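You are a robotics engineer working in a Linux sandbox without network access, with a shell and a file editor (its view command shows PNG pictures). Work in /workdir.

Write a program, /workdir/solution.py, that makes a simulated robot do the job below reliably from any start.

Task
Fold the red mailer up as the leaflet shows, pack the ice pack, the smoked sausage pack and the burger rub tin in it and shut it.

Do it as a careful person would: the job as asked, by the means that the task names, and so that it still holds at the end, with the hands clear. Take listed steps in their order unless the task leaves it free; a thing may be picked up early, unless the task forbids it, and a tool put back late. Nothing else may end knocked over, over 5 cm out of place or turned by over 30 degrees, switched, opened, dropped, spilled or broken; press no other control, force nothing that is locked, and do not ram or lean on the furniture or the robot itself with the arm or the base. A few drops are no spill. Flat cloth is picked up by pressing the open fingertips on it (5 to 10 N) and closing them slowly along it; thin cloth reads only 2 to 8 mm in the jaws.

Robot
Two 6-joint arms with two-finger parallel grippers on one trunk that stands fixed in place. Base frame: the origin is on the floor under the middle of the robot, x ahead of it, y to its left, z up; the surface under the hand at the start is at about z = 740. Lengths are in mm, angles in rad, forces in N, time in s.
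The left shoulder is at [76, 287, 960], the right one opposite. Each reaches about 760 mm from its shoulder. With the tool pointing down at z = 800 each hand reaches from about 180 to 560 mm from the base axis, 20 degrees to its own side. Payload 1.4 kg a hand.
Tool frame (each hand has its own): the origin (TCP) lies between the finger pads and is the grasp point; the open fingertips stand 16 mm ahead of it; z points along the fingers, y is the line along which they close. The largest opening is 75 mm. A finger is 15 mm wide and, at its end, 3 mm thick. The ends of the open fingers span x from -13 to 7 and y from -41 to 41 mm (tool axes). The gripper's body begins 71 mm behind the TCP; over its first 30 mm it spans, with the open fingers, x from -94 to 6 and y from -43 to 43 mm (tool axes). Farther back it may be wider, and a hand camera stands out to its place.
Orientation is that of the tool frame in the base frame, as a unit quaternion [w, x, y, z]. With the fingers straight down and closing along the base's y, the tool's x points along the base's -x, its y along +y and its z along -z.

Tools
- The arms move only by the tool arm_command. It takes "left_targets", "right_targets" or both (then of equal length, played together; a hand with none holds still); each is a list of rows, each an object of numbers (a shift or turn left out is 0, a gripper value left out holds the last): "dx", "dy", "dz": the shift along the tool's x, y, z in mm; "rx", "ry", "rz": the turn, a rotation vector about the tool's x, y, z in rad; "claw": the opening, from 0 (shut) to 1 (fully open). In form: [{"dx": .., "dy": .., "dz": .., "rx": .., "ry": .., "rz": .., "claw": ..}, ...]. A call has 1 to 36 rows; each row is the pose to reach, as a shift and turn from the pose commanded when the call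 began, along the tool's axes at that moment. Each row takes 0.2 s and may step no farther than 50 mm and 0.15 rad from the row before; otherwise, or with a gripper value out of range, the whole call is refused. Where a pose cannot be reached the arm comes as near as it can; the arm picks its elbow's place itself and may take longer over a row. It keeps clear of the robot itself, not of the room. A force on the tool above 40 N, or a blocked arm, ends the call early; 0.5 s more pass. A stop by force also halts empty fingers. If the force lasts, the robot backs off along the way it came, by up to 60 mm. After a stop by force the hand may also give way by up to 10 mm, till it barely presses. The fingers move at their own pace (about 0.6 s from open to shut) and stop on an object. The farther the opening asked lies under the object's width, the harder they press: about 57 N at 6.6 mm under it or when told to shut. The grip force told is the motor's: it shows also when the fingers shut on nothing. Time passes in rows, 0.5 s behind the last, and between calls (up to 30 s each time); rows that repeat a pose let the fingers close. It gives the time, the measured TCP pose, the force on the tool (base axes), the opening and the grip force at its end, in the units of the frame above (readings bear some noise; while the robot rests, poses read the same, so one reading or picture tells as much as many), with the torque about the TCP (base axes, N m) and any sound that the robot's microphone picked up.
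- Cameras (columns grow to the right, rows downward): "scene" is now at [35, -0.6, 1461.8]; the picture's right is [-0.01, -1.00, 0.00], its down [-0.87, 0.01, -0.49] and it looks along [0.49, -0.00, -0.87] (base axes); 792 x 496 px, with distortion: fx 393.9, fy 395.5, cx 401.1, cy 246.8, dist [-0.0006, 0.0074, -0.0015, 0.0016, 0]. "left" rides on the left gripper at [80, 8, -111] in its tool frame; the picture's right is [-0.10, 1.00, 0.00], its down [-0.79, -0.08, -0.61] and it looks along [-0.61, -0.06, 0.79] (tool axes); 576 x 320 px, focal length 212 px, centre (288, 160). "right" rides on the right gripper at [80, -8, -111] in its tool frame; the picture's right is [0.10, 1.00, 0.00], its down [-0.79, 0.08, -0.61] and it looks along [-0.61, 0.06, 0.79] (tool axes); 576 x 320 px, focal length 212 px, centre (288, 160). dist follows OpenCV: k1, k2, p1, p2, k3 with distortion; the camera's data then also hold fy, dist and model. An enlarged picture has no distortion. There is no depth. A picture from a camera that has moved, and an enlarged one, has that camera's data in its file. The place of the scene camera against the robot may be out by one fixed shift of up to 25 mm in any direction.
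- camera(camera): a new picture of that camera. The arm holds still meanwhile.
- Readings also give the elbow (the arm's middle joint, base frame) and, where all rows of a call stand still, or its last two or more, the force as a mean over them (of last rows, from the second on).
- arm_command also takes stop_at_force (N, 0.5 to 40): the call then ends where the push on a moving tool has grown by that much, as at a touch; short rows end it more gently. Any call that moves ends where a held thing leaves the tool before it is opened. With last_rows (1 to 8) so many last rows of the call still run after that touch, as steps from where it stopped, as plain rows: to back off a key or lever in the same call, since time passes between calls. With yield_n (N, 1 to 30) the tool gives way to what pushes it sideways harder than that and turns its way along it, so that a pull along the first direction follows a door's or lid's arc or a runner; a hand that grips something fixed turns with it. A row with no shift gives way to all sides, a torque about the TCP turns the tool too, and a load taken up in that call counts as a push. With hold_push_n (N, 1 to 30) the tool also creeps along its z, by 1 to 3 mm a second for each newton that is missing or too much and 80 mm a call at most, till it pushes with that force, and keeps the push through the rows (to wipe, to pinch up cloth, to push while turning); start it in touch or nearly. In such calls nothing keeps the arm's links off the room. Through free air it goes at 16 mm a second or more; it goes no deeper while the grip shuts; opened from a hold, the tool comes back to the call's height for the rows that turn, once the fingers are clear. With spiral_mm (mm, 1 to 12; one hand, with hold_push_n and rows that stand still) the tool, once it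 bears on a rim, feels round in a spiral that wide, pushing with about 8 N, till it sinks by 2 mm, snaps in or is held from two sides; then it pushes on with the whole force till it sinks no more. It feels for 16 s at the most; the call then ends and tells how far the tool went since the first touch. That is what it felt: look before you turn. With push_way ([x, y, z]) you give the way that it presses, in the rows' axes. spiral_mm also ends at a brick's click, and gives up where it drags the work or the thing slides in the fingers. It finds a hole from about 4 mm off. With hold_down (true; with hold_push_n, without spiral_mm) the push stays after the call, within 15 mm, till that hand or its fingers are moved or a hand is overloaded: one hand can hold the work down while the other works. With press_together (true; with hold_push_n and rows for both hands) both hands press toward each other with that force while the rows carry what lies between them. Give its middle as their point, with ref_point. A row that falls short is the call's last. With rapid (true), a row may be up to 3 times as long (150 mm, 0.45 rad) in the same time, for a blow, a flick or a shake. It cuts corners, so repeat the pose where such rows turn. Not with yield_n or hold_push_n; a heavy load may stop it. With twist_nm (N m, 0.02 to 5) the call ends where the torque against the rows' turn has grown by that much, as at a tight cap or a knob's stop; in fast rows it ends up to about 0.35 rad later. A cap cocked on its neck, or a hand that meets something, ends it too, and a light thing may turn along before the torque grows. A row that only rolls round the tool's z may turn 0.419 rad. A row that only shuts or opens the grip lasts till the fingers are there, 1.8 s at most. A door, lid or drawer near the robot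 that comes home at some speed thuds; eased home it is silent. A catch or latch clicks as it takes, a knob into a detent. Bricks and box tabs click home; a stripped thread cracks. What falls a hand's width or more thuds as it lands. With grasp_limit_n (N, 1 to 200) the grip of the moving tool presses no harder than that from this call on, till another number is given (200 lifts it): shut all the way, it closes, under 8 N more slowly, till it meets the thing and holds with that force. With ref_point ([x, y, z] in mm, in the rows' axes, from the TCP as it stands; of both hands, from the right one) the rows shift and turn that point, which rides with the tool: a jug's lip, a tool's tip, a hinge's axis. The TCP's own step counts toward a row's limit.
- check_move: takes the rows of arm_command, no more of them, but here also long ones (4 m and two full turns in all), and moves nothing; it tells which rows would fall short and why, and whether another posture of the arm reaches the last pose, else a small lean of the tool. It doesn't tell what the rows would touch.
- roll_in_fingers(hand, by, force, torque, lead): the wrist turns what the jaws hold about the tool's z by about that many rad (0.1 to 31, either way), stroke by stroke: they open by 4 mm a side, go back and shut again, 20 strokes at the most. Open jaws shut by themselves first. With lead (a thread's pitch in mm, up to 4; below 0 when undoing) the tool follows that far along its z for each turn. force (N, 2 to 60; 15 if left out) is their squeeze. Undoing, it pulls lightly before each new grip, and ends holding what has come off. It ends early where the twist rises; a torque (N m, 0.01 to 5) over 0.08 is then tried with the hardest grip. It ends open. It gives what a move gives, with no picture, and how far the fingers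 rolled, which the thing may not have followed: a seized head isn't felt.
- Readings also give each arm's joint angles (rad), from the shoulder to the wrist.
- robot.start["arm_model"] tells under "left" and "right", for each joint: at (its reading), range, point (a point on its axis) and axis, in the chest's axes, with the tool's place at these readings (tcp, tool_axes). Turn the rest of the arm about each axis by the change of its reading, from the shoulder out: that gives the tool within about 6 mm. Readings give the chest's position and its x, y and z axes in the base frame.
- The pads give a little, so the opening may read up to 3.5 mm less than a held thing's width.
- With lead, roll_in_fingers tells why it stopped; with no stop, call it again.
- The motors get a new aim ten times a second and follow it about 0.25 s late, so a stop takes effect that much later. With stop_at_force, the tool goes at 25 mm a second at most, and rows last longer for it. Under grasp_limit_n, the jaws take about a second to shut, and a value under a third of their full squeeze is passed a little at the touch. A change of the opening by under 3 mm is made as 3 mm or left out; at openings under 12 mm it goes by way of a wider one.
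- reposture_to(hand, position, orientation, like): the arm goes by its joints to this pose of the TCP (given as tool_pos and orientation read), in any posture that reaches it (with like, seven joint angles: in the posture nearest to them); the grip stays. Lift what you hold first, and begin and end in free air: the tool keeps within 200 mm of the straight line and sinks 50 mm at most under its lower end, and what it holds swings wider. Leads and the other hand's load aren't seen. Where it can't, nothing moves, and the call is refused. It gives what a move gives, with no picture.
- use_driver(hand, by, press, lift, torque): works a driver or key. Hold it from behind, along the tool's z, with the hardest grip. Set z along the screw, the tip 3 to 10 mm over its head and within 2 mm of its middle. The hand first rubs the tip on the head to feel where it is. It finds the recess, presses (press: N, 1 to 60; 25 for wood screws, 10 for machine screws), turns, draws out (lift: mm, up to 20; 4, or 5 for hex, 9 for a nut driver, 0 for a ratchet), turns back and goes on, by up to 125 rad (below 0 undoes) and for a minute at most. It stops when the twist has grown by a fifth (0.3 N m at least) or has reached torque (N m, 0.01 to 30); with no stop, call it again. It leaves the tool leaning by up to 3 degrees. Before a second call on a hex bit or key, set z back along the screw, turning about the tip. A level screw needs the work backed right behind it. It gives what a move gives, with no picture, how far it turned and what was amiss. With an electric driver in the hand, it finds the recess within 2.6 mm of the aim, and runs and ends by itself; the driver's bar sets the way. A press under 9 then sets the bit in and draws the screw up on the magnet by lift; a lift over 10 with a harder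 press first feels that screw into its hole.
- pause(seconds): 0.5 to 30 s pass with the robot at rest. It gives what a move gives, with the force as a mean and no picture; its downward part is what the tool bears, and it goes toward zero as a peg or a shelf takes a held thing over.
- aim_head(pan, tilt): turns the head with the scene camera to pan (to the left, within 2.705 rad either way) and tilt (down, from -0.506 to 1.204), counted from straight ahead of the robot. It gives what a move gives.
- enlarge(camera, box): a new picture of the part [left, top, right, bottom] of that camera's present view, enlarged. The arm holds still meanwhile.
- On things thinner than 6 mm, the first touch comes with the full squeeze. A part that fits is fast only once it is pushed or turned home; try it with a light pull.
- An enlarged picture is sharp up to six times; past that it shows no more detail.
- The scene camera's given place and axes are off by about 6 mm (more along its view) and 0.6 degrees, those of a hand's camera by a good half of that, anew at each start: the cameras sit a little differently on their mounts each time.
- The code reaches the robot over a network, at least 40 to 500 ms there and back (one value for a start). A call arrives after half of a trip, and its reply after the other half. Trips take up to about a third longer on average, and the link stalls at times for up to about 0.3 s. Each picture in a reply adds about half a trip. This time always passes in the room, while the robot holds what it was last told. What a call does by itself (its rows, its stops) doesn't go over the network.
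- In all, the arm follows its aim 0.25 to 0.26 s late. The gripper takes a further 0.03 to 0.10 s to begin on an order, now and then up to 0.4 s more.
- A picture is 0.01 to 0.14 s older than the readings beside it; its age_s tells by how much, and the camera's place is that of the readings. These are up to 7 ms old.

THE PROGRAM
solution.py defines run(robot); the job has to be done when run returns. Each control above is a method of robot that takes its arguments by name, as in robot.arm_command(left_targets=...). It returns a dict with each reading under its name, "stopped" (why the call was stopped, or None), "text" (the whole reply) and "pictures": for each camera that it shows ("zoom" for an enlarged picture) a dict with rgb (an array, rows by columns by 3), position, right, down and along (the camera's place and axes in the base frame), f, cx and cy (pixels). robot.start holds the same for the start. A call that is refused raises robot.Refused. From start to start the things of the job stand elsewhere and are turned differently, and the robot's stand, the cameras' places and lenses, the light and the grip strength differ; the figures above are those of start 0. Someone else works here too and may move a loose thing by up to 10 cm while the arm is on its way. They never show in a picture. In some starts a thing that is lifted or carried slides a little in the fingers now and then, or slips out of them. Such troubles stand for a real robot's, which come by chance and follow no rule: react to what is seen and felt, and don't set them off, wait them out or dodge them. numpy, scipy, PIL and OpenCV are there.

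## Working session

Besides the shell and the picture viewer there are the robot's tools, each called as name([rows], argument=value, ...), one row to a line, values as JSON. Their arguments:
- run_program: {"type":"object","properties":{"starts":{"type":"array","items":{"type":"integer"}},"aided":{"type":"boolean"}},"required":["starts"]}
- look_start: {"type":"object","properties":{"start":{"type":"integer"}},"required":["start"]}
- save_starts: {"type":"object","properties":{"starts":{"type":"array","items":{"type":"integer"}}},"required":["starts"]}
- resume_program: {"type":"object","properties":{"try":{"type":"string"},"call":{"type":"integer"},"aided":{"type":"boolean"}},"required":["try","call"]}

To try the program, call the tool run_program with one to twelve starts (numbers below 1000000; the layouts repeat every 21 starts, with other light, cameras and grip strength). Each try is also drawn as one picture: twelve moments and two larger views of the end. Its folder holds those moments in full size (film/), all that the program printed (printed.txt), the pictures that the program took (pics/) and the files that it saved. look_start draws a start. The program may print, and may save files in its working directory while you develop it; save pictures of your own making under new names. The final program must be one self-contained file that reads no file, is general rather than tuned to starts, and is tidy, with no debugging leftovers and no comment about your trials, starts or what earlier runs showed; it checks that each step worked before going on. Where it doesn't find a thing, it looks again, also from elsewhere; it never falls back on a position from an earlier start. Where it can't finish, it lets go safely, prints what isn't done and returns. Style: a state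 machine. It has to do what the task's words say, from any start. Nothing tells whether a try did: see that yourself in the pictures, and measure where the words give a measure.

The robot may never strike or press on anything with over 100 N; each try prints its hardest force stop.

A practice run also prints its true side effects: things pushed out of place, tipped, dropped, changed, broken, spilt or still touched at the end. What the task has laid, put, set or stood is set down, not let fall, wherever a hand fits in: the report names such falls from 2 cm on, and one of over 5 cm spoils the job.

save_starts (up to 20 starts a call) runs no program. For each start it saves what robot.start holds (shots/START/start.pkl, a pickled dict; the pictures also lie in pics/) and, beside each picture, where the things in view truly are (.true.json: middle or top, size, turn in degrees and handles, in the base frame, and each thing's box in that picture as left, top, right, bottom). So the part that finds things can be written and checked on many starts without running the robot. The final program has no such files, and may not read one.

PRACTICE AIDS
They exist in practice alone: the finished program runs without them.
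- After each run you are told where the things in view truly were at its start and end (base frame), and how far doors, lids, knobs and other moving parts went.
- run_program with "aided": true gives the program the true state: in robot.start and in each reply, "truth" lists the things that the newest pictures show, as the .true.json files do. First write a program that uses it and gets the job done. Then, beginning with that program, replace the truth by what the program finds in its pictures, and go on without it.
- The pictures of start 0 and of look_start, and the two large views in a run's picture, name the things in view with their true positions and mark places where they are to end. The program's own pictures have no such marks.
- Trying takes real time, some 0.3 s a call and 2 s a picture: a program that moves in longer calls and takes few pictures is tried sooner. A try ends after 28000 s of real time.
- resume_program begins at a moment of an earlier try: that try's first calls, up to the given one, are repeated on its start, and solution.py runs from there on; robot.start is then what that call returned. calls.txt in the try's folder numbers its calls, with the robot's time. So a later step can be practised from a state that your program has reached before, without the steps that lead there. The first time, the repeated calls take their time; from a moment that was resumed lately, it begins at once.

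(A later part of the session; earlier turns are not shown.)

```bash
cd /workdir; cat src/g_job.py
```

```text
# ---------------------------------------------------------------- the job

# Where the mailer is worked on: the first of these that leaves the flat lid room, and later the others.
FLAT_PLACES = [Pose([x, y, TABLE], rz(2)) for x, y in ((368, 0), (364, -25), (360, -50), (357, -80))]
WORK = Pose([376, 10, TABLE], rz(2))
EAR_WORK = Pose([360, -60, TABLE], rz(8))
SIDE_WORK = Pose([386, 0, TABLE], rz(0))
ELBOW_ROOM = vec((-160, 300, 0), (120, 300, 0), (270, 190, 0), (345, 110, 0),
                 (345, -110, 0), (270, -190, 0), (120, -300, 0), (-160, -300, 0))
PACKING_LEANS = (26, 16)
BACKED = Pose([0, 0, -62], np.eye(3))

FRONT_FLAT = Flap((-66.5, 50, 0), -U, 67.6, ACROSS)
FRONT = Flap((-66.5, 50, 0), -U, 67.6, rx(-15) @ ACROSS)
FRONT_SWING = Flap((-66.5, 55, 0), -U, 67.6, rx(-25) @ ACROSS)
FRONT_HOLD = Flap((-66.5, 80, 0), -U, 67.6, rx(-44) @ ACROSS)
FRONT_LOW = Flap((-66.5, 48, 0), -U, 67.6, rx(-54) @ ACROSS)
INNER_FLAT = Flap((-12, 183.1, 0), V, 65.7, DOWN)
INNER = Flap((-12, 183.1, 0), V, 65.7, ry(-30) @ DOWN)
STRADDLE = ry(-42) @ DOWN
PRESSING = ry(-48) @ DOWN
WING_GRIP = rz(60) @ np.array([[0, 0, -1], [1, 0, 0], [0, -1, 0]], float)


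def on_back(angle, s, v):
    """A point on the outside of the back wall and the lid, s from the floor."""
    return vec(66.5 + s * cosd(angle) + 1.4 * sind(angle), v, 1.4 + s * sind(angle) - 1.4 * cosd(angle))


def on_side(outer, inner, r, u):
    """A point of the inner wall, r from its crease, with the two walls at these slopes."""
    v, z = vec(108.2, 1.4) + sum(length * vec(cosd(a), sind(a))
                                 for length, a in ((68, outer), (6.9, (outer + inner) / 2), (r, inner)))
    return vec(u, v, z)


def side_normal(slope):
    return vec(0, -sind(slope), cosd(slope))


def overlap(a, b):
    a, b = (cv2.convexHull(np.array(points[:, :2], "f4")) for points in (a, b))
    return cv2.intersectConvexConvex(a, b)[0] > 1


class Job:
    """The states of the job. Each does one step and tells whether it worked."""

    def __init__(self, robot):
        self.body, self.mailer, self.items = Body(robot), Mailer(), make_items()
        self.sight = Sight(self.body, self.mailer)
        self.left, self.right = self.hands = [Hand(self.body, self.mailer, name) for name in HANDS]
        self.flat_place = None

    def look(self, expected=None, slack=1.0):
        self.sight.look(expected, slack)
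        return self.mailer.angles

    # ---- getting ready

    def survey(self):
        for hand in self.hands:
            hand.move(Goal(hand.parking, 75), step=45)
        if not self.sight.find_blank():
            return False
        blank = self.mailer.pose
        for hand in self.hands:
            agreed = self.sight.calibrate(hand)
            self.look()
            moved, self.mailer.pose = self.mailer.off(blank), blank
            if not agreed or max(moved) > 3:
                return False
        self.sight.recentre()
        return True

    def choose_flat_place(self):
        lid = (EDGE_POINTS + 8 * EDGE_NORMALS)[EDGE_POINTS[:, 0] > 60]

        def blocked(place):
            points = place(lid)
            free = self.sight.bare(points) | (redness(self.sight.colours(points)) > 0.1)
            for item in self.items:
                free |= (np.abs(item.pose.inv()(points)[:, :2]) < (item.length / 2 + 25, item.width / 2 + 25)).all(1)
            free |= np.linalg.norm(points[:, None] - self.mailer.pose(EDGE_POINTS), axis=2).min(1) < 8
            return max((~free).sum(), 3)

        return min(FLAT_PLACES, key=blocked)

    def in_the_way(self, outline):
        way = self.flat_place.minus(self.mailer.pose)
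        blanks = [self.mailer.pose.moved(way * t)(EDGE_POINTS + 15 * EDGE_NORMALS) for t in np.linspace(0, 1, 6)]
        areas = blanks + [self.flat_place(ELBOW_ROOM), WORK(ELBOW_ROOM), EAR_WORK(rectangle(170, 530))]
        return any(overlap(outline, area) for area in areas)

    def clear(self):
        """Set aside the things that lie where the blank or the hands will pass."""
        for _ in range(3):
            self.look()
            if not all([self.sight.find(item) for item in self.items]):
                return False
            self.flat_place = self.flat_place or self.choose_flat_place()
            in_the_way = [item for item in self.items if self.in_the_way(item.outline())]
            for item in in_the_way:
                self.set_aside(item, self.in_the_way)
            if not in_the_way:
                break
        return True

    def square(self):
        """Both hands press on the blank and slide it to its place."""
        for _ in range(6):
            self.look(slack=2)
            pose, way = self.mailer.pose, self.flat_place.minus(self.mailer.pose)
            if -22 < way[0] < 6 and -45 < way[1] < 15 and abs(way[5]) < np.radians(6):
                return True
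            way = (way + 6 * np.r_[U + V, 0, 0, 0]) * min(1.1, np.radians(45) / (abs(way[5]) + 1e-6))
            across = pose.moved(way / 2).R.T @ V

            def tips(share, height, force):
                goals = {}
                for hand in self.hands:
                    tip = pose.moved(way * share)(45 * U + SIDE[hand.name] * 110 * across) + UP * height
                    R = hand.own(Pose(UP, rz(np.interp(pose.p[0], (290, 350), (5, 35))) @ rx(-45) @ DOWN)).R
                    goals[hand.name] = Goal(Pose(tip - R @ TIP, R), 0, -UP * force)
                return goals

            def go(step, *stages):
                self.body.move(step, **{h: [tips(*stage)[h] for stage in stages] for h in HANDS}, grasp_limit_n=200)

            go(45, (0, 110, 0), (0, 25, 0))
            go(10, (0, 5, 0), (0, 5, 6))
            go(12, *[(share, 5, 6) for share in (0.25, 0.5, 0.75, 1)])
            go(12, (0.97, 5, 0), (0.97, 30, 0))
            for hand in self.hands:
                hand.park()
            self.mailer.pose = pose.moved(way * 0.85)
        return False

    # ---- taking things up and setting them down

    def hand_for(self, item):
        return self.left if item.pose.p[1] > 0 else self.right

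    def choose_grip(self, hand, pose, leans):
        """A thing's frame, turned so that the hand's camera is on its -x side, and the tool's pose in that frame."""
        if pose.R[:, 0] @ (pose.p - self.body.arm[hand.name].base) < 0:
            pose = pose * Pose(np.zeros(3), rz(180))
        for lean, turn in product(leans, (0, 180)):
            R, frame = ry(-lean) @ DOWN, pose * Pose(np.zeros(3), rz(turn))
            grip = Pose(vec(0, 0, 4 + 6 * sind(lean)) - R @ TIP, R)
            if self.can_hold(hand, frame * grip):
                return frame, grip
        return pose, None

    def can_hold(self, hand, tool):
        return self.body.reaches(hand.name, [tool.shifted(0, 0, 100), tool * BACKED, tool.shifted(0, 0, -5)])

    def pick(self, hand, item, grip):
        hand.move(Goal((item.pose * grip * BACKED).shifted(0, 0, 50), 75), step=45)
        for _ in range(3):
            hand.move(item.pose * grip * BACKED, step=30, rest=1)
            seen = self.sight.find_below(hand, item)
            hand.note("over %.2f %s" % (item.score, seen and item.pose.inv()(seen.p)[:2].round()))
            if seen is None:
                return False
            moved, item.pose = np.linalg.norm(seen.p - item.pose.p), seen
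            if moved < 15:
                break
        tool = item.pose * grip
        hand.move(tool.shifted(0, 0, 24), step=15)
        hand.settle()
        hand.move(tool.moved(hand.aimed().minus(tool.shifted(0, 0, 24)) * [1, 1, 0, 0, 0, 0]), step=10)
        hand.jaws(0, 6, grasp_limit_n=15)
        hand.note("picked")
        hand.move(tool.shifted(0, 0, 36), step=15)
        return hand.holds(item.width)

    def put(self, hand, item, tool):
        hand.settle()
        hand.move(tool, Goal(tool, force=-UP * 2), step=6, rest=1)
        hand.note("placed")
        hand.jaws(item.width + 9)

    def free_place(self, hand, item, grip, unfit):
        """A bare piece of the table where the hand can set a thing down and take it up again."""
        base, room = self.body.arm[hand.name].base * (1 - UP), rectangle(item.length + 40, item.width + 60)
        patch = np.vstack([room * (a, b, 0) for a in np.linspace(0.1, 1, 6) for b in np.linspace(0.1, 1, 5)])
        places = []
        for x, y, turn in product(range(300, 600, 20), range(340, 560, 20), (0, -35, 35)):
            middle = vec(x, SIDE[hand.name] * y, TABLE)
            outward = np.degrees(np.arctan2(*(middle - base)[1::-1]))
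            if abs(wrap(outward + turn - item.pose.yaw())) < 130:
                cost = np.hypot(x - 400, y - 380) + abs(turn) + 0.3 * np.linalg.norm(middle - item.pose.p)
                places.append((cost, Pose(middle, rz(outward + turn))))
        self.body.scene()
        for _, place in sorted(places, key=lambda p: p[0]):
            own = (np.abs(item.pose.inv()(place(patch))[:, :2]) < (item.length / 2 + 20, item.width / 2 + 20)).all(1)
            if ((self.sight.bare(place(patch)) | own).all() and not unfit(item.outline(place, 10))
                    and self.can_hold(hand, place * grip) and self.choose_grip(hand, place, PACKING_LEANS)[1]):
                return place
        return None

    def set_aside(self, item, unfit):
        hand = self.hand_for(item)
        item.pose, grip = self.choose_grip(hand, item.pose, PACKING_LEANS + (38, 48))
        place = grip and self.free_place(hand, item, grip, unfit)
        hand.note("aside %s %s" % (item.name[:3], place and (place.p[:2].round(), round(place.yaw()))))
        if place is None:
            return
        if self.pick(hand, item, grip):
            hand.move((place * grip).shifted(0, 0, 36), step=20)
            if hand.holds(item.width):
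                hand.move((place * grip).shifted(0, 0, 14), step=15)
                self.put(hand, item, place * grip)
        hand.jaws(75)
        hand.park()

    # ---- the front and the back wall

    def lift_front(self):
        for _ in range(4):
            self.left.stroke(FRONT_FLAT, self.mailer.angles["front"], 36)
            if self.look({"front": (20, 12)}, 1.5)["front"] > 20:
                return True
        return False

    def grip_front(self):
        hand = self.left
        r = hand.grab(FRONT, self.mailer.angles["front"], -15)
        if not hand.holds(CARD):
            hand.let_go(60, 60)
            self.look({"front": (25, 25)}, 2)
            return False
        hand.move(*[FRONT.gripped(a, r, force=-UP * 5) for a in (80, 90, 100, 116)], step=12, rest=20)
        hand.note("turned")
        hand.move(*[FRONT.gripped(a, r, force=-UP) for a in (100, 85, 72)], step=12, rest=1)
        self.mailer.angles["front"] = 72
        self.carry(hand, self.flat_place)
        return hand.holds(CARD)

    def carry(self, hand, place, within=4.0):
        """The hand that holds the front wall slides the mailer to a place."""
        for k in range(3):
            self.look({"front": (self.mailer.angles["front"], 6)}, 2)
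            shift, turn = self.mailer.off(place)
            if shift < within and turn < within / 2 or k == 2:
                break
            grip = self.mailer.pose.inv() * (hand.aimed() if k else self.body.pose(hand.name))
            hand.move((place * grip).shifted(0, 0, k == 0), step=15, rest=1)
            self.mailer.pose = place

    def regrip_front(self, flap, angle):
        hand = self.left
        hand.move(hand.aimed(), step=12)
        hand.jaws(24)
        hand.move(flap.gripped(angle, 42, 24), step=15)
        hand.jaws(0, 4, grasp_limit_n=200)
        hand.note("regrip")

    def crease_back(self):
        """The right hand pins the back wall, the left swings the floor up against it."""
        self.regrip_front(FRONT_SWING, 70)
        pin = Spot((108, 55, 2), rx(-32) @ ACROSS, HEEL, 0)
        self.right.move(pin.but(UP * 120), pin.but(UP * 12), step=40, grasp_limit_n=200)
        self.right.move(pin, pin.but(force=-UP * 28), step=8)

        def swung(floor, push):
            wall = 72 + 0.5 * floor
            hinge = vec(66.5 - 133 * cosd(floor), 55, 1.4 + 133 * sind(floor))
            force = push * vec(sind(floor), 0, cosd(floor)) + push * floor / 50 * vec(cosd(floor), 0, -sind(floor))
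            return Spot(hinge + 42 * FRONT_SWING.way(wall), FRONT_SWING.R(wall - 90), HEEL, 0, force)

        self.left.move(swung(0, 0), swung(15, 1.5), swung(30, 2), swung(45, 2.5), swung(60, 3), swung(72, 3), step=15, rest=15)
        self.left.note("swung")
        self.left.move(swung(55, 1), swung(38, 0), step=15)
        self.right.move(pin, pin.but((0, 10, 15)), step=10)
        self.right.move(pin.but((0, 130, 110)), step=40)
        self.left.move(*[swung(a, 0) for a in (25, 12, 0)], step=15)
        self.mailer.angles["front"] = 70
        return self.look({"back": (24, 10), "front": (70, 8)}, 2)["back"] > 16

    def stand_front(self):
        self.carry(self.left, WORK, 7)
        self.regrip_front(FRONT_HOLD, 66)
        self.left.move(FRONT_HOLD.gripped(90, 40, 0, -UP * 4), FRONT_HOLD.gripped(90, 40, 0, -UP * 16), step=12)
        self.left.note("down")
        return self.look({"front": (88, 8)})["front"] > 78 and self.left.holds(CARD)

    def fold_ear(self, hand, end):
        """Push an ear of the back wall (end 1) or of the front wall (end -1) far round, so that it stays in."""
        wall, ear = (self.mailer.angles["back"] - 3, "back ear") if end > 0 else (90, "front ear")
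        lean = ry(end * (90 - wall))

        def spot(angle, gap=0):
            way, normal = lean @ vec(-end * sind(angle), cosd(angle), 0), lean @ vec(-end * cosd(angle), -sind(angle), 0)
            place = vec(end * 66.5, 105, 0) + lean @ UP * 32 + 42 * way - (gap + (2 if end > 0 else 6)) * normal
            if end > 0:
                R = rz(max(0.38 * angle, 28 + 0.06 * angle)) @ rx(-54) @ DOWN
            else:
                R = rx(-12 - 0.16 * angle) @ rz(50 - 0.4 * angle) @ DOWN
            return Spot(place, R, HEEL if end > 0 else TIP, 0, (0.8 + angle / 110) * normal)

        start = spot(0, 14 + 10 * (end > 0)).free()
        hand.move(start.but((-28, 60, 45) if end > 0 else (0, 10, 70)), start, step=40, grasp_limit_n=200)
        hand.sweep(spot, [[10, 30, 50, 70, 90], [125, 159]], 15)
        hand.wait(12)
        hand.note("ear")
        clear = spot(78, 8).free()
        hand.move(spot(120).but(force=spot(120).force / 2), spot(98).free(), clear, clear.but((0, 60, 55)), step=25)
        return self.look({hand.part(ear): (80, 35), "back": (self.mailer.angles["back"], 5)})[hand.part(ear)] > 70

    def front_ear(self, hand):
        return self.fold_ear(hand, -1)

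    def back_ear(self, hand):
        return self.fold_ear(hand, 1)

    def raise_back(self):
        def behind(angle, force):
            s, v = np.interp(angle, (20, 60), (135, 105)), np.interp(angle, (25, 60), (108, 76))
            R = rz(np.interp(angle, (20, 45, 90), (12, 4, -5))) @ rx(-56) @ DOWN
            return Spot(on_back(angle, s, v), R, vec(6 * sind(angle), -3 * cosd(angle), 16), 0,
< truncated lines 325-372 >
...back"]
        start = behind(angle - 14, 0)
        pusher.move(Spot((-20, 230, 160), rx(-45) @ rz(-45) @ DOWN, width=0), start.but((0, 130, 25)), step=45)
        pusher.move(start, step=30)
        pusher.note("behind")
        pusher.sweep(lambda a: behind(a, 0.3 + a / 90), [[angle, 80], [93]], 18)
        holder.jaws(0, 5, grasp_limit_n=200)
        holder.note("clamped", HEEL)
        pusher.move(behind(82, 0), behind(82, 0).but(V * 150), step=25)
        return self.look({"back": (88, 10), "right wing": (pusher.angle("wing"), 8)})["back"] > 82

    # ---- the side walls

    def flatten_wing(self, hand):
        """A wing that stands forward would be in the side wall's way."""
        if hand.angle("wing") < 3:
            return True
        spot = Spot((66, 140, 145), ry(-56) @ DOWN, TIP, 0)
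        hand.move(spot.but((-45, 75, 20), R=rz(45) @ rx(-50) @ DOWN), spot.but((-35, 0, 0)), step=40)
        hand.move(spot, spot.but(U * 20, force=U * 1.5), step=10, rest=15)
        hand.note("flat")
        hand.move(spot.but((-25, 0, 0)), spot.but((-60, 90, -20), R=ry(-40) @ DOWN), step=30)
        return self.look({hand.part("wing"): (2, 8)})[hand.part("wing")] < 6

    def look_at_side(self, hand, outer, inner):
        hand.move(Spot((-12, 330, 130), ry(-15) @ DOWN), step=45)
        self.look({hand.part("outer"): outer, hand.part("inner"): inner, hand.part("top"): (4, 2)})
        return hand.angle("outer"), hand.angle("top") + hand.angle("inner")

    def lift_side(self, hand):
        hand.stroke(INNER_FLAT, sum(map(hand.angle, ("outer", "top", "inner"))), 42, 16, 9)
        return sum(self.look_at_side(hand, (1, 2), (18, 12))) > 18

    def raise_side(self, hand):
        angle = hand.angle("top") + hand.angle("inner")
        r = hand.grab(INNER, angle, angle - 48)
        if not hand.holds(CARD):
            hand.let_go(60, 60)
            self.look_at_side(hand, (3, 8), (25, 20))
            return False

        def held(outer, inner, force):
            return Spot(on_side(outer, inner, r, INNER.hinge[0]), INNER.R(inner - 90), HEEL, 0, force)

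        hand.move(held(0, 80, -UP * 2), held(0, 100, -UP * 2), step=12, rest=10)
        hand.note("bent")
        hand.sweep(lambda a: held(a, 116, side_normal(a) * (0.3 + a / 40)), [[15, 30, 45], [60, 75], [88]], 12, tries=2)
        hand.wait(15)
        hand.note("swung")
        hand.move(held(75, 105, side_normal(75)), held(52, 105, UP * 0), step=12, rest=1)
        hand.let_go(50, 45)
        outer, inner = self.look_at_side(hand, (52, 14), (47, 14))
        return outer > 40 and inner > 30

    def roll_side(self, hand):
        outer = hand.angle("outer")
        inner = outer + hand.angle("top") + hand.angle("inner")

        def pushing(outer, inner, force, gap=0):
            return Spot(on_side(outer, inner, 40, 12) - side_normal(inner) * (2 + gap), STRADDLE, vec(6, -37.5, 16), 75,
                        force * side_normal(inner))

        start = pushing(outer, inner, 0, 12)
        hand.move(start.but((-20, 40, 40)), start, step=30)
        for outer, inner, force in ((75, 130, 1), (85, 150, 2), (88, 170, 3), (88, 190, 3), (88, 210, 3), (88, 225, 3)):
            hand.move(pushing(outer, inner, force), step=10, rest=1)
            hand.note("roll", vec(6, -37.5, 16))
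        for width, v, z in ((52, 103, 32), (40, 104, 22), (28, 104.7, 18)):
            hand.move(Spot((20, v, z), STRADDLE, HEEL, width, -UP * 2), step=8, rest=2, grasp_limit_n=200)
            hand.note("squeeze", HEEL)
        hand.jaws(21, 3)
        hand.note("squeeze", HEEL)
        return hand.width() < 30

    def press_sides(self, hands, force, side=0.0):
        goals = {hand.name: hand.goal(Spot((-32, 104.7, 73), PRESSING, PALM, None, -UP * force + V * side)) for hand in hands}
        self.body.move(8, 4, **goals)
        for hand in hands:
            hand.note("press %d %d %s" % (force, side, self.body.robot.tab(hand.name)), PALM)

    def lock_side(self, hand):
        clicks = self.body.clicks
        for force in (4, 14, 22, 26, 30, 30, 30):
            if self.body.clicks < clicks + 2:
                self.press_sides([hand], force)
        self.press_sides([hand], 20)
        self.mailer.angles.update({hand.part("outer"): 90, hand.part("top"): 79, hand.part("inner"): 100})
        return True

    def lock_both(self):
        for side in (0, 2, -2, 4, -4):
            for force in (4, 20, 30, 30):
                if self.body.clicks < 4:
                    self.press_sides(self.hands, force, side)
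        return True

    def unclamp(self, hand):
        hand.let_go(45, 0)
        hand.move(Spot((-10, 105, 85), STRADDLE, HEEL), Spot((-20, 200, 100), ry(-25) @ DOWN), step=25)
        self.body.resync(hand.name)
        self.look_at_side(hand, (1, 2), (hand.angle("inner"), 6))
        return True

    def leave_sides(self):
        for hand in (self.left, self.right):
            hand.let_go(40, 0)
            hand.move(Spot((-10, 105, 85), STRADDLE, HEEL), Spot((-20, 230, 110), ry(-25) @ DOWN), step=25)
            hand.park(75)
        self.look({"front": (89, 3), "back": (89, 3)}, 2)
        return self.body.clicks >= 4

    # ---- packing

    def in_box(self, item):
        """The pose of a thing in the mailer's frame, if it shows there."""
        middle = self.mailer.pose([0, 0, CARD + item.height * self.items.index(item)])
        pose = item.search(self.body.scene(middle + rectangle(260, 320)), self.sight.table_colour, middle, (45, 70), 0.6)
        self.right.note("inbox %s %.2f %s" % (item.name[:3], item.score, pose and self.mailer.pose.inv()(pose.p).round()))
        return pose and self.mailer.pose.inv() * pose

    def pack(self, item):
        self.look()
        if not self.sight.find(item):
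            return False
        hand = self.hand_for(item)
        item.pose, grip = self.choose_grip(hand, item.pose, PACKING_LEANS)
        if grip is None:
            self.set_aside(item, lambda outline: overlap(outline, self.mailer.pose(rectangle(300, 500))))
            return False

        def held(u, v, z, tilt, turn=90):
            return self.mailer.pose * Pose([u, v * SIDE[hand.name], z], ry(-tilt) @ rz(-turn * SIDE[hand.name])) * grip

        floor = CARD + item.height * self.items.index(item)
        way = [held(-10, 220, 95, 15), held(0, 0, 95, 20), held(4, 0, floor + 25, 12)]
        if self.pick(hand, item, grip):
            via = [held(20, 370, 45, 0, 0)] if item.pose.R[1, 0] * SIDE[hand.name] > 0.3 else []
            hand.move(*via, held(0, 300, 50, 5, 75), step=25)
            if hand.holds(item.width):
                hand.move(*way[:2], step=25)
            if hand.holds(item.width):
                hand.move(way[2], step=15)
                self.put(hand, item, held(3, 0, floor + 4, 9))
                hand.move(*way[::-1], step=25)
        hand.jaws(75)
        hand.park()
        self.look()
        return self.in_box(item) is not None

    # ---- the lid

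    def tuck(self):
        crease = panel_pose("lid", self.mailer.angles)([264.2, 35, CARD / 2]) - UP * CARD / 2
        return Flap(crease, U, 61.5, rx(-38) @ ACROSS)

    def on_tuck(self, lid, fold, r, torques, R, at, width=0):
        """A fingertip on the tuck's outside, pushing so as to bend the lid's and the tuck's crease with these torques."""
        frame = panel_pose("tuck", {"back": self.mailer.angles["back"], "lid": lid, "tuck": fold})
        across = torques[1] / r
        along = (torques[1] - torques[0] + across * 129.3 * cosd(fold)) / (129.3 * sind(fold))
        return Spot(frame([264.2 + r, 35, 0]), R, at, width, frame.R @ vec(-along, 0, across))

    def fold_tuck(self):
        hand, tuck, angles = self.right, self.tuck(), self.mailer.angles
        slope = angles["back"] + angles["lid"] + angles["tuck"]
        hold = tuck.gripped(slope + 6, 43, 60)
        hand.move(hold.drawn_back(45).but(V * 90, R=tuck.R(15)), hold.drawn_back(40), step=40)
        hand.move(hold, step=15)
        hand.jaws(0, 6, grasp_limit_n=40)
        hand.note("tuck held")
        hand.move(*[tuck.gripped(a, 43, 0, U * 1.2) for a in (110, 130, 150, 166)], step=12, rest=5)
        hand.note("tuck bent")

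        def pressing(fold, torque=240, lid=6, width=70):
            return self.on_tuck(lid, fold, 45, (15 * lid, torque), tuck.R(60), HEEL + V * width / 2, width)

        hand.move(pressing(72, width=14).but(R=tuck.R(72)), pressing(76), step=10)
        hand.note("tuck open", HEEL + V * 35)
        for fold in (88, 100, 112, 124, 136):
            hand.move(pressing(fold, lid=min(6, (115 - fold) / 5)), step=10, rest=1)
            hand.note("tuck", HEEL + V * 35)
        hand.wait(15)
        hand.note("tuck", HEEL + V * 35)
        hand.move(pressing(115, 140, 0), pressing(95, 60, 0), pressing(70, 0, 0), step=12)
        hand.move(pressing(70, 0, 0).but((-20, 120, 10)), step=30)
        hand.park(0)
        return self.look({"tuck": (80, 25), "lid": (1, 4.5)})["tuck"] > 72

    def hold_front(self, hand):
        self.look()
        hold = FRONT_LOW.gripped(90, 47, 30)
        hand.move(hold.but((0, 150, 70)), hold.but(UP * 40), step=40)
        hand.move(hold, step=15)
        hand.jaws(0, 4, grasp_limit_n=200)
        self.carry(hand, SIDE_WORK, 10)
        hand.move(FRONT_LOW.gripped(90, 47, 0, -UP * 16), step=10)
        hand.note("holds")
        return hand.holds(CARD)

    def release(self, hand):
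        hand.let_go(24, 0)
        hand.move(FRONT_LOW.gripped(90, 92, 24), FRONT_LOW.gripped(90, 110, 24).but(V * 150, R=rx(-40) @ rz(-45) @ DOWN), step=30)
        hand.park(0)
        return True

    def wing(self, lid, fold):
        return panel_pose("left wing", {"back": self.mailer.angles["back"], "lid": lid, "left wing": fold})

    def turn_wing(self, hand):
        """Take a wing by its faces and turn it in."""
        def held(fold, width=0):
            frame = self.wing(self.mailer.angles["lid"], fold)
            return Spot(frame([194, 136, CARD / 2]), frame.R @ WING_GRIP, HEEL, width)

        start = held(hand.angle("wing"), 50)
        hand.move(start.drawn_back(55), step=45)
        hand.move(start, step=15)
        hand.jaws(0, 6, grasp_limit_n=40)
        hand.note("wing held", HEEL)
        hand.move(*map(held, (20, 40, 60, 74, 86)), step=12, rest=12)
        hand.note("wing bent", HEEL)
        hand.move(held(70), held(50), step=12)
        hand.jaws(30)
        hand.move(held(50, 30).drawn_back(50), step=20)
        return self.look({hand.part("wing"): (45, 20), "lid": (self.mailer.angles["lid"], 4.5)})[hand.part("wing")] > 35

    def press_wing(self, hand):
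        """Push a wing round till it lies on the lid, so that it stays in."""
        def pressing(fold, push, gap=0):
            frame = self.wing(self.mailer.angles["lid"] + np.interp(fold, (50, 70, 90, 130), (0, 3, 0, -5)), fold)
            return Spot(frame([181, 141, -gap]), rz(np.interp(fold, (50, 170), (12, 58))) @ rx(-62) @ DOWN, HEEL, 0,
                        frame.R @ UP * push)

        start = pressing(hand.angle("wing"), 0, 14)
        hand.move(start.but((-35, 50, 10), R=rz(5) @ rx(-45) @ DOWN), start.but(V * 40), start, step=35)
        for leg in (((50, 0), (68, 1.6), (86, 3.2)), ((105, 3.6), (125, 3.6)), ((145, 3.8), (160, 4.2)), ((172, 5),)):
            hand.move(*[pressing(*at) for at in leg], step=10, rest=1)
            hand.note("wing", HEEL)
        hand.wait(15)
        hand.note("wing", HEEL)
        clear = pressing(85, 0, 10)
        hand.move(pressing(140, 2), pressing(105, 0), clear, clear.but((-10, 90, 30)), step=20)
        return self.look({hand.part("wing"): (92, 25), "lid": (self.mailer.angles["lid"], 4.5)})[hand.part("wing")] > 88

    def on_lid(self, lid, torque, gap=0):
        """The open fingers on the lid. While it is steep, their sloping edges press its top both forward and down."""
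        frame = panel_pose("lid", {"back": self.mailer.angles["back"], "lid": lid})
        slope = lid + self.mailer.angles["back"] - 90
        lean = np.interp(slope, (25, 40, 65, 85), (50, 40, 22, 6))
        R = ry(-lean) @ DOWN
        if slope < lean:
            return Spot(frame([265.6, 35, 0]) - R[:, 0] * gap, R, HEEL - UP * 28, 50, R[:, 0] * torque / 130 / cosd(lean - slope))
        return Spot(frame([237.6, 35, -gap]), R, HEEL, 50, frame.R @ UP * torque / 103)

    def lower_lid(self):
        hand = self.right
        start = self.on_lid(self.mailer.angles["lid"], 0, 25)
        hand.move(start.but((0, 130, 0)), start, step=40)
        for lid, torque in ((0, 0), (6, 130), (13, 240), (20, 240), (28, 240), (36, 240), (44, 240), (52, 240)):
            spot = self.on_lid(lid, torque)
            hand.move(spot, step=8, rest=1)
            hand.note("lower", spot.at)
        return self.look({"lid": (47, 14)}, 1.5)["lid"] > 38

    def shut(self):
        pusher, guide, back = self.right, self.left, self.mailer.angles["back"]

        def on_tuck(lid, fold, r, torque, gap=0):
            frame = panel_pose("tuck", {"back": back, "lid": lid, "tuck": fold})
            return Spot(frame([264.2 + r, 55, -3 - gap]), rz(22) @ rx(-50) @ ACROSS, HEEL, 0, frame.R @ UP * torque / r)

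        start = on_tuck(52, self.mailer.angles["tuck"], 46, 0, 15)
        guide.move(start.but((-10, 120, 30)), start, step=35)
        for lid, fold, r, torque in ((52, 100, 46, 60), (53, 115, 46, 115), (58, 117, 44, 120), (63, 117, 40, 120), (67, 116, 34, 120), (71, 114, 28, 110)):
            self.body.move(6, 1, **{pusher.name: pusher.goal(self.on_lid(lid, 240)), guide.name: guide.goal(on_tuck(lid, fold, r, torque))})
            guide.note("guide", HEEL), pusher.note("lid", HEEL)
        away = on_tuck(71, 90, 26, 0)
        guide.move(away, away.but((-15, 0, 5)), step=8)
        guide.note("away", HEEL)
        guide.move(away.but((-20, 150, 60)), step=30)
        return self.look({"lid": (72, 10), "tuck": (100, 12)}, 1.5)["lid"] > 60

    def press_home(self):
        pusher, guide, back = self.right, self.left, self.mailer.angles["back"]
        for lid, torque in ((166, 300), (172, 300), (177, 300), (180, 500), (181, 1000), (182, 1800), (182, 2600)):
            pusher.move(self.on_lid(lid - back, torque), step=6, rest=2)
            pusher.note("lid", HEEL)
        pusher.wait(20)
        pusher.move(self.on_lid(180 - back, 0), self.on_lid(180 - back, 0, 25), step=8, rest=3)
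        pusher.note("off")
        pusher.move(self.on_lid(180 - back, 0, 70), step=15)
        pusher.park()
        guide.park()
        self.body.robot.pause(seconds=5)
        return self.look({"lid": (88, 14), "tuck": (89, 8)}, 1.5)["lid"] > 85

    def give_up(self):
        for hand in self.hands:
            try:
                hand.let_go(min(75, hand.width() + 25), 60)
                hand.park()
            except (OutOfReach, self.body.robot.Refused):
                print("The %s hand has no way back." % hand.name)
```

```bash
cd /workdir; sed -n 318,376p src/g_job.py; cat src/h_run.py dev/x1.py
```

```text
        return self.fold_ear(hand, 1)

    def raise_back(self):
        def behind(angle, force):
            s, v = np.interp(angle, (20, 60), (135, 105)), np.interp(angle, (25, 60), (108, 76))
            R = rz(np.interp(angle, (20, 45, 90), (12, 4, -5))) @ rx(-56) @ DOWN
            return Spot(on_back(angle, s, v), R, vec(6 * sind(angle), -3 * cosd(angle), 16), 0,
                        force * vec(-sind(angle), 0, cosd(angle)))

        hand, angle = self.right, self.mailer.angles["back"]
        start = behind(angle, 0).but(-UP * 25)
        hand.move(start.but((0, 95, 80)), start.but((0, 75, 0)), step=40)
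        hand.move(start, step=20)
        hand.note("under")
        hand.sweep(lambda a: behind(a, 1.5 + a / 40), [[angle + 5, 45, 60], [75, 90], [100, 108]], 18, 1.6, 2)
        hand.wait(15)
        hand.note("swept")
        hand.move(behind(90, 2), behind(70, 0), behind(50, 0).but(V * 15), step=18)
        hand.move(behind(50, 0).but(V * 110), step=30)
        return self.look({"back": (56, 18), "right wing": (12, 12), "lid": (1, 4.5)}, 1.5)["back"] > 48

    def change_hands(self):
        hold = FRONT_SWING.gripped(90, 42, 36)
        self.right.move(hold.drawn_back(90).but(V * 30), hold.drawn_back(45), step=35)
        self.right.move(hold, step=15)
        self.right.jaws(0, 4, grasp_limit_n=200)
        self.right.move(FRONT_SWING.gripped(90, 42, 0, -UP * 16), step=10)
        self.right.note("holds")
        self.left.let_go(30, 70, 14)
        self.left.move(Spot((-20, 230, 130), rx(-45) @ rz(-45) @ DOWN, width=0), step=45)
        return self.shift_to(EAR_WORK)

    def centre(self):
        return self.shift_to(SIDE_WORK)

    def shift_to(self, place):
        self.carry(self.right, place, 6)
        self.right.move(FRONT_SWING.gripped(90, 42, 0, -UP * 16), step=10)
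        return self.right.holds(CARD)

    def clamp(self):
        """The left hand takes over: its palm keeps the front ear down, and its jaws shut on both ears."""
        def behind(angle, force):
            R = rz(np.interp(angle, (40, 90), (24, 0))) @ rx(-56) @ DOWN
            return Spot(on_back(angle, 212, 68), R, HEEL, 0, force * vec(-sind(angle), 0, cosd(angle)))

        holder, pusher = self.left, self.right
        spot = Spot((20, 105, 4), STRADDLE, HEEL, 45)
        holder.move(spot.but((-10, 25, 115)), spot.but((-5, 0, 75)), step=30)
        holder.settle()
        holder.move(spot.but(UP * 12), step=15)
        holder.move(spot.but(width=30), spot.but(width=30, force=-UP * 20, lever=PALM), step=8, rest=1)
        holder.note("palm", HEEL)
        pusher.let_go(30, 70, 14)
        angle = self.look({"back": (self.mailer.angles["back"], 6)})["back"]
        start = behind(angle - 14, 0)
        pusher.move(Spot((-20, 230, 160), rx(-45) @ rz(-45) @ DOWN, width=0), start.but((0, 130, 25)), step=45)
        pusher.move(start, step=30)
        pusher.note("behind")


# ---------------------------------------------------------------- the state machine

# Each state, in the order of the job: the state to go on from if it didn't work, and how often it may be tried.
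STATES = {
    "survey": (None, 3),
    "clear": (None, 2),
    "square": (None, 2),
    "lift_front": (None, 3),
    "grip_front": ("lift_front", 3),
    "crease_back": (None, 3),
    "stand_front": (None, 2),
    "front_ear right": (None, 3),
    "raise_back": (None, 3),
    "back_ear right": (None, 3),
    "lift_side right": (None, 4),
    "change_hands": (None, 1),
    "back_ear left": (None, 3),
    "front_ear left": (None, 3),
    "lift_side left": (None, 4),
    "centre": (None, 1),
    "clamp": (None, 1),
    "flatten_wing right": (None, 3),
    "raise_side right": (None, 2),
    "roll_side right": (None, 1),
    "lock_side right": (None, 1),
    "unclamp left": (None, 1),
    "raise_side left": (None, 2),
    "roll_side left": (None, 1),
    "lock_side left": (None, 1),
    "lock_both": (None, 1),
    "leave_sides": (None, 1),
    "pack ice": (None, 5),
    "pack sausage": (None, 5),
    "pack tin": (None, 5),
    "hold_front left": (None, 1),
    "fold_tuck": (None, 2),
    "turn_wing right": (None, 2),
    "press_wing right": (None, 2),
    "release left": (None, 1),
    "hold_front right": (None, 1),
    "turn_wing left": (None, 2),
    "press_wing left": (None, 2),
    "release right": (None, 1),
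    "lower_lid": (None, 1),
    "shut": (None, 1),
    "press_home": (None, 1),
}


class Machine:
    def __init__(self, robot):
        self.robot, self.job = robot, Job(robot)
        self.to_do, self.tries = list(STATES), Counter()

    def enter(self, state):
        subjects = dict(zip(HANDS + ("ice", "sausage", "tin"), self.job.hands + self.job.items))
        step, *words = state.split()
        try:
            return getattr(self.job, step)(*[subjects[word] for word in words])
        except (OutOfReach, self.robot.Refused) as trouble:
            print("%s: %s" % (state, trouble))
            return False

    def advance(self):
        """Do the next state. Tells whether the job can go on."""
        state, order = self.to_do[0], list(STATES)
        fallback, limit = STATES[state]
        self.tries[state] += 1
        if self.enter(state):
            self.to_do.pop(0)
            return True
        self.to_do = order[order.index(fallback or state):]
        return self.tries[state] < limit


def run(robot):
    machine = Machine(robot)
    while machine.to_do:
        if not machine.advance():
            machine.job.give_up()
            print("Not done: " + ", ".join(machine.to_do))
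            return
    print("The mailer is folded, packed and shut.")
def lock_side(s,hand):
    def n(t): hand.note(t+' '+s.body.robot.tab(hand.name),PALM)
    s.press_sides([hand],8)
    for w in (16,12.4,9.2): hand.jaws(w,3); n('jaws')
    for f in (16,24,30,30): s.press_sides([hand],f)
    for k in range(8):
        if s.body.clicks<2: hand.wait(14); n('wait')
    return True
Job.lock_side=lock_side
```

```bash
cd /workdir; cat src/d_body.py src/e_hand.py
```

```text
# ---------------------------------------------------------------- moving and looking

class Goal:
    """A pose of the tool, its opening in mm, and the force with which its point `at` pushes there."""

    def __init__(self, pose, width=None, force=(0, 0, 0), at=(0, 0, 0)):
        self.pose, self.width = pose, width
        self.wrench = np.r_[force, np.cross(pose.R @ at, force)].astype(float)


class Body:
    """The robot, moved by the tools' true poses."""

    def __init__(self, robot):
        self.robot = robot
        self.reading = robot.start
        self.arm = {h: Arm(h, robot.start) for h in HANDS}
        self.command = {h: self.read(h) for h in HANDS}
        self.posture = {h: self.joints(h) for h in HANDS}
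        self.goal = {h: Goal(self.pose(h), self.width(h)) for h in HANDS}
        self.clicks = 0
        self.adrift = set()
        self.head_turn, self.head_shift = np.eye(3), np.zeros(3)

    def read(self, hand):
        return Pose(self.reading[hand + "_tool_pos"], quat_matrix(self.reading[hand + "_orientation"]))

    def joints(self, hand):
        return np.array(self.reading[hand + "_joint angles"])[JOINTS]

    def pose(self, hand):
        return self.arm[hand].true_pose(self.joints(hand), self.read(hand))

    def width(self, hand):
        return self.reading[hand + "_grip_width"]

    def recalibrate(self, hand):
        arm = self.arm[hand]
        arm.calibrate()
        self.goal[hand].pose = arm.true_pose(self.posture[hand], self.command[hand])

    def move(self, step=30.0, rest=0, **paths):
        """Lead the hands through their goals (or poses), together, by at most step mm a row."""
        options = {k: paths.pop(k) for k in list(paths) if k not in HANDS}
        paths = {h: p if isinstance(p, list) else [p] for h, p in paths.items()}
        rows, now, q = {h: [] for h in paths}, dict(self.goal), dict(self.posture)
        for leg in range(max(map(len, paths.values()))):
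            ends = {h: p[min(leg, len(p) - 1)] for h, p in paths.items()}
            ends = {h: copy(e) if isinstance(e, Goal) else Goal(e) for h, e in ends.items()}
            ways = {h: ends[h].pose.minus(now[h].pose) for h in paths}
            count = max(max(np.linalg.norm(w[:3]) / step, np.linalg.norm(w[3:]) / min(0.12, step / 100),
                            np.linalg.norm(ends[h].wrench[:3] - now[h].wrench[:3]) / 5) for h, w in ways.items())
            count = max(1, int(np.ceil(count)))
            for h, end in ends.items():
                if end.width is None:
                    end.width = now[h].width
                for t in np.arange(1, count + 1) / count:
                    between = Goal(now[h].pose.moved(ways[h] * t), now[h].width + (end.width - now[h].width) * t)
                    between.wrench = now[h].wrench + (end.wrench - now[h].wrench) * t
                    aim, q[h] = self.arm[h].aim(between.pose, q[h], between.wrench)
                    rows[h].append((aim, q[h], between))
                now[h] = end
        rows = {h: r + r[-1:] * rest for h, r in self.refined(rows).items()}
        total = len(next(iter(rows.values())))
        return all(self.send({h: r[first:first + 36] for h, r in rows.items()}, options) for first in range(0, total, 36))

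    def refined(self, rows):
        """The rows, with more of them wherever a step would be too long for the robot."""
        last, fine = dict(self.command), {h: [] for h in rows}
        for together in zip(*rows.values()):
            ways = {h: row[0].minus(last[h]) for h, row in zip(rows, together)}
            count = int(max(max(np.linalg.norm(w[:3]) / 48, np.linalg.norm(w[3:]) / 0.145) for w in ways.values())) + 1
            for h, (aim, q, goal) in zip(rows, together):
                fine[h] += [(last[h].moved(ways[h] * k / count), q, goal) for k in range(1, count + 1)]
                last[h] = aim
        return fine

    def row(self, hand, pose, width):
        local = self.command[hand].inv() * pose
        row = dict(zip(("dx", "dy", "dz", "rx", "ry", "rz"), np.r_[local.p, logm(local.R)].round(6).tolist()))
        return dict(row, claw=float(np.clip(width / 75, 0, 1)))

    def reaches(self, hand, poses, spare=6):
        """Whether the open hand can go through these poses, with some degrees to spare in every joint."""
        arm, q, rows = self.arm[hand], MID_POSTURE, []
        try:
            for pose in poses:
                aim, q = arm.aim(pose, q, np.zeros(6))
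                if min((q - arm.limits[:, 0]).min(), (arm.limits[:, 1] - q).min(), q[2] - 0.4) < np.radians(spare):
                    return False
                rows.append(self.row(hand, aim, 75))
        except OutOfReach:
            return False
        return "short" not in self.robot.check_move(**{hand + "_targets": rows})["text"]

    def send(self, rows, options):
        targets = {h + "_targets": [self.row(h, pose, goal.width) for pose, _, goal in poses] for h, poses in rows.items()}
        verdict = self.robot.check_move(**targets)["text"]
        if "short" in verdict:
            raise OutOfReach(verdict)
        self.reading = self.robot.arm_command(**targets, **options)
        short = self.reading["stopped"] or "out of reach" in self.reading["text"]
        self.clicks += self.reading["text"].partition("heard")[2].split("\n")[0].count("click")
        for h, poses in rows.items():
            self.command[h], self.posture[h], self.goal[h] = poses[-1]
        if short:
            self.adrift = set(HANDS)
            held = {h: self.goal[h] for h in HANDS if h not in rows}
            for h in HANDS:
                self.command[h], self.posture[h] = self.read(h), self.joints(h)
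                self.goal[h] = Goal(self.pose(h), self.goal[h].width)
            if held:
                self.move(10, **held, **{h: self.goal[h] for h in rows})
        return not short

    def stay(self, hand, width, rows, options):
        """Hold a hand still for some rows, with its jaws going to that opening."""
        goal = copy(self.goal[hand])
        goal.width = width
        return self.send({hand: [(self.command[hand], self.posture[hand], goal)] * rows}, options)

    def resync(self, hand):
        """After a stop the robot's aim is known only roughly: set it anew. The hand has to be in free air."""
        if hand in self.adrift:
            pose = self.command[hand]
            self.reading = self.robot.reposture_to(
                hand=hand, position=pose.p.tolist(), orientation=np.roll(Rotation.from_matrix(pose.R).as_quat(), 1).tolist(),
                like=self.reading[hand + "_joint angles"])
            self.adrift.discard(hand)

    def settle(self, **goals):
        """Take out what the joints' friction leaves between the free hands and their goals."""
        for _ in range(3):
            misses = {h: g.minus(self.pose(h)) for h, g in goals.items()}
            misses = {h: m for h, m in misses.items() if np.linalg.norm(m[:3]) > 1.5}
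            if not misses:
                return
            self.move(**{h: self.goal[h].pose.shifted(np.clip(0.7 * m[:3], -6, 6)) for h, m in misses.items()})

    def scene(self, around=None):
        """A picture of the scene camera, enlarged on the given points if any."""
        if around is None:
            picture = self.robot.camera(camera="scene")["pictures"]["scene"]
        else:
            pixels = self.whole.project(np.asarray(around, float))
            size = np.array(self.whole.rgb.shape[1::-1])
            low, high = np.clip(pixels.min(0) - 8, 0, size - 40), np.clip(pixels.max(0) + 8, 40, size)
            picture = self.robot.enlarge(camera="scene", box=[int(v) for v in np.r_[low, high]])["pictures"]["zoom"]
        view = View.of(picture)
        view.pose = Pose(view.pose.p + self.head_shift, view.pose.R @ self.head_turn)
        if around is None:
            self.whole = view
        return view

    def hand_view(self, hand):
        """A picture of a hand's camera, at the camera's true pose."""
        view = View.of(self.robot.camera(camera=hand)["pictures"][hand])
        mount = self.read(hand).inv() * view.pose
        view = view.at(self.pose(hand) * self.arm[hand].true_mount(mount))
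        view.mount = mount
        return view


# ---------------------------------------------------------------- a hand at the mailer

TIP = vec(0, 0, 16)                 # between the fingertips, in the tool's frame
HEEL = vec(6, 0, 16)                # the fingertips' corner on the camera's side
PALM = vec(6, 0, -71)               # the palm's edge on the camera's side
ACROSS = rz(-90) @ DOWN             # fingers down, closing along U, camera outward


class Spot:
    """The tool's point `at` on a place of the mailer's frame, with the tool's axes, opening and push."""

    def __init__(self, place, R, at=TIP, width=None, force=(0, 0, 0), lever=None):
        self.place, self.R, self.at = vec(*place), R, vec(*at)
        self.width, self.force, self.lever = width, vec(*force), lever

    def but(self, by=(0, 0, 0), **changes):
        spot = copy(self)
        spot.__dict__.update(changes)
        spot.place = spot.place + by
        return spot

    def free(self, by=(0, 0, 0), **changes):
        return self.but(by, force=np.zeros(3), **changes)

    def drawn_back(self, length, **changes):
        return self.free(-self.R[:, 2] * length, **changes)


class Flap:
    """A panel that turns about a crease, with the tool's axes that point at it when it stands upright."""

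    def __init__(self, hinge, out, length, R):
        self.hinge, self.out, self.length, self.upright = vec(*hinge), out, length, R
        self.axis = np.cross(out, UP)
        self.inward = -np.sign(R[:, 1] @ out)

    def R(self, turn):
        return expm(self.axis * np.radians(turn)) @ self.upright

    def way(self, angle):
        return self.out * cosd(angle) + UP * sind(angle)

    def point(self, angle, r=None):
        return self.hinge + UP * CARD / 2 + self.way(angle) * (self.length if r is None else r)

    def inner_tip(self, width):
        return TIP + V * self.inward * width / 2

    def outer_pad(self, width, depth):
        return HEEL - V * self.inward * width / 2 + depth * self.upright[2]

    def gripped(self, angle, r, width=0, force=(0, 0, 0)):
        return Spot(self.point(angle, r), self.R(angle - 90), HEEL, width, force)


class Hand:
    """One hand at work. Spots are given as for the left hand; the right hand mirrors them."""

    def __init__(self, body, mailer, name):
        self.body, self.mailer, self.name = body, mailer, name
        self.mirror = np.diag([1.0, SIDE[name], 1.0])
        self.parking = self.own(Pose([265, 505, 1000], rz(45) @ ry(-14) @ rz(-65) @ DOWN))

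    def own(self, pose):
        return Pose(self.mirror @ pose.p, self.mirror @ pose.R @ self.mirror)

    def goal(self, spot):
        M, frame = self.mirror, self.mailer.pose
        R = M @ spot.R @ M
        return Goal(frame * Pose(M @ spot.place - R @ M @ spot.at, R), spot.width, frame.R @ M @ spot.force,
                    M @ (spot.at if spot.lever is None else spot.lever))

    def place(self, at=TIP):
        return self.mirror @ self.mailer.pose.inv()(self.body.pose(self.name)(self.mirror @ at))

    def part(self, panel):
        return self.name + " " + panel

    def angle(self, panel):
        return self.mailer.angles[self.part(panel)]

    def holds(self, width):
        """Whether the jaws stand as they do on a thing of that width."""
        return max(width - 7, 0.8) < self.width() < width + 3.5

    def width(self):
        return self.body.width(self.name)

    def aimed(self):
        return self.body.goal[self.name].pose

    def move(self, *spots, step=20, rest=0, **options):
        goals = [self.goal(s) if isinstance(s, Spot) else s for s in spots]
        return self.body.move(step, rest, **{self.name: goals}, **options)

    def wait(self, rows):
        self.jaws(self.body.goal[self.name].width, rows)

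    def jaws(self, width, rest=2, **options):
        self.body.stay(self.name, width, rest + 1, options)

    def settle(self):
        self.body.settle(**{self.name: self.aimed()})

    def let_go(self, width, back, lean=0):
        """Take the push off, open, and draw back along the fingers."""
        pose = self.aimed()
        self.move(pose, step=12)
        self.jaws(width)
        self.move(Pose(pose.p - pose.R[:, 2] * back, ry(-lean) @ pose.R), step=25)

    def park(self, width=None):
        pose = self.aimed()
        high = pose.shifted(0, SIDE[self.name] * 50, max(0.0, TABLE + 130 - pose.p[2]))
        self.move(high, Goal(self.parking, width), step=45)
        self.body.resync(self.name)

    def sweep(self, path, legs, step=14, most=2.0, tries=3):
        """Push a panel along path(angle); the soft arm's lag tells how much more or less force that takes."""
        gain, arm = 1.0, self.body.arm[self.name]
        for k, leg in enumerate(legs + [legs[-1][-1:]] * tries):
            spots = [path(angle) for angle in leg]
            self.move(*[s.but(force=s.force * gain) for s in spots], step=step)
            end = spots[-1]
            lag = (end.place - self.place(end.at)) @ unit(end.force)
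            self.note("sweep %d lag %.1f f %.1f" % (leg[-1], lag, gain * np.linalg.norm(end.force)), end.at)
            if k >= len(legs) - 1 and lag < 1.5:
                break
            point = self.body.pose(self.name)(self.mirror @ end.at)
            levers = self.mailer.pose.R @ self.mirror @ unit(end.force) @ arm.jacobian(self.body.joints(self.name), point)[1][:3]
            give = (levers ** 2 / Arm.STIFFNESS).sum()
            gain = np.clip(gain + 0.8 * lag / give / np.linalg.norm(end.force), 0.4, most)
        return lag

    def stroke(self, flap, angle, top, press=20, squeeze=12):
        """Bend a flat flap up: one fingertip stands behind its crease, the other catches its edge and rolls up."""
        at, middle, start = flap.inner_tip(75), flap.inner_tip(8), flap.R(-2)
        spot = Spot(flap.hinge + flap.out * min(-3, flap.length * cosd(angle) - 71) + UP * 2.3, start, at, 75)
        above = [spot.but(UP * 90)] if self.place(at)[2] > 70 else []
        self.move(*above, spot.but(UP * (9 + flap.length * sind(angle))), step=40)
        self.settle()
        self.move(spot, spot.but(force=-UP * 9, lever=middle), step=8)
        self.move(spot.but(at=flap.inner_tip(37 + flap.length * cosd(angle) / 2), width=30, force=-UP * 9, lever=middle),
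                  step=6, rest=3, grasp_limit_n=7)
        at = flap.inner_tip(self.width())
        self.note("shut", at)
        spot = Spot(self.place(at), start, at, 30, -UP * press, middle)
        self.move(spot, step=6)
        self.move(spot.but(width=26, force=spot.force - flap.out * squeeze * 0.2), step=6, rest=2, grasp_limit_n=squeeze)
        spot = spot.but(width=26, force=spot.force - flap.out * squeeze * 0.4, lever=None)
        self.move(spot.but(R=flap.R(3)), spot.but(R=flap.R(top + 2)), step=10, rest=15)
        self.note("top", at)
        self.move(spot.but(R=flap.R(top + 2), width=75), spot.but(R=flap.R(top), width=75, force=-UP * 3), step=10, rest=2)
        spot = spot.free(at=flap.inner_tip(75), width=75)
        self.move(spot.but(UP * 25, R=flap.R(top * 0.9)), spot.but(UP * 60 + flap.out * 5, R=flap.R(5)))

    def grab(self, flap, angle, turn):
        """Take a raised flap by its faces, righting it as the jaws shut. Gives the fingertips' distance from the crease."""
        R, depth = flap.R(turn), min(24, (flap.point(angle)[2] - 5) / cosd(turn))

        def jam(a):
            return 3 + depth / np.tan(np.radians(a - turn))

        wide = jam(angle) + 16
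        spot = Spot(flap.point(angle), R, flap.outer_pad(wide, depth), wide)
        self.move(spot.but(flap.way(turn) * 5).drawn_back(depth + 20), step=30)
        self.settle()
        self.move(spot.but(flap.way(turn) * 5), spot, step=10)
        self.move(spot.but(at=flap.outer_pad(jam(angle), depth), width=0), step=10, rest=1, grasp_limit_n=15)
        self.note("jam")
        self.move(*[Spot(flap.point(a), R, flap.outer_pad(jam(a), depth), 0, -UP * 2)
                    for a in np.linspace(angle, 90 + turn, 7)[1:]], step=10, rest=2, grasp_limit_n=30)
        self.note("grab")
        return flap.length - depth
```

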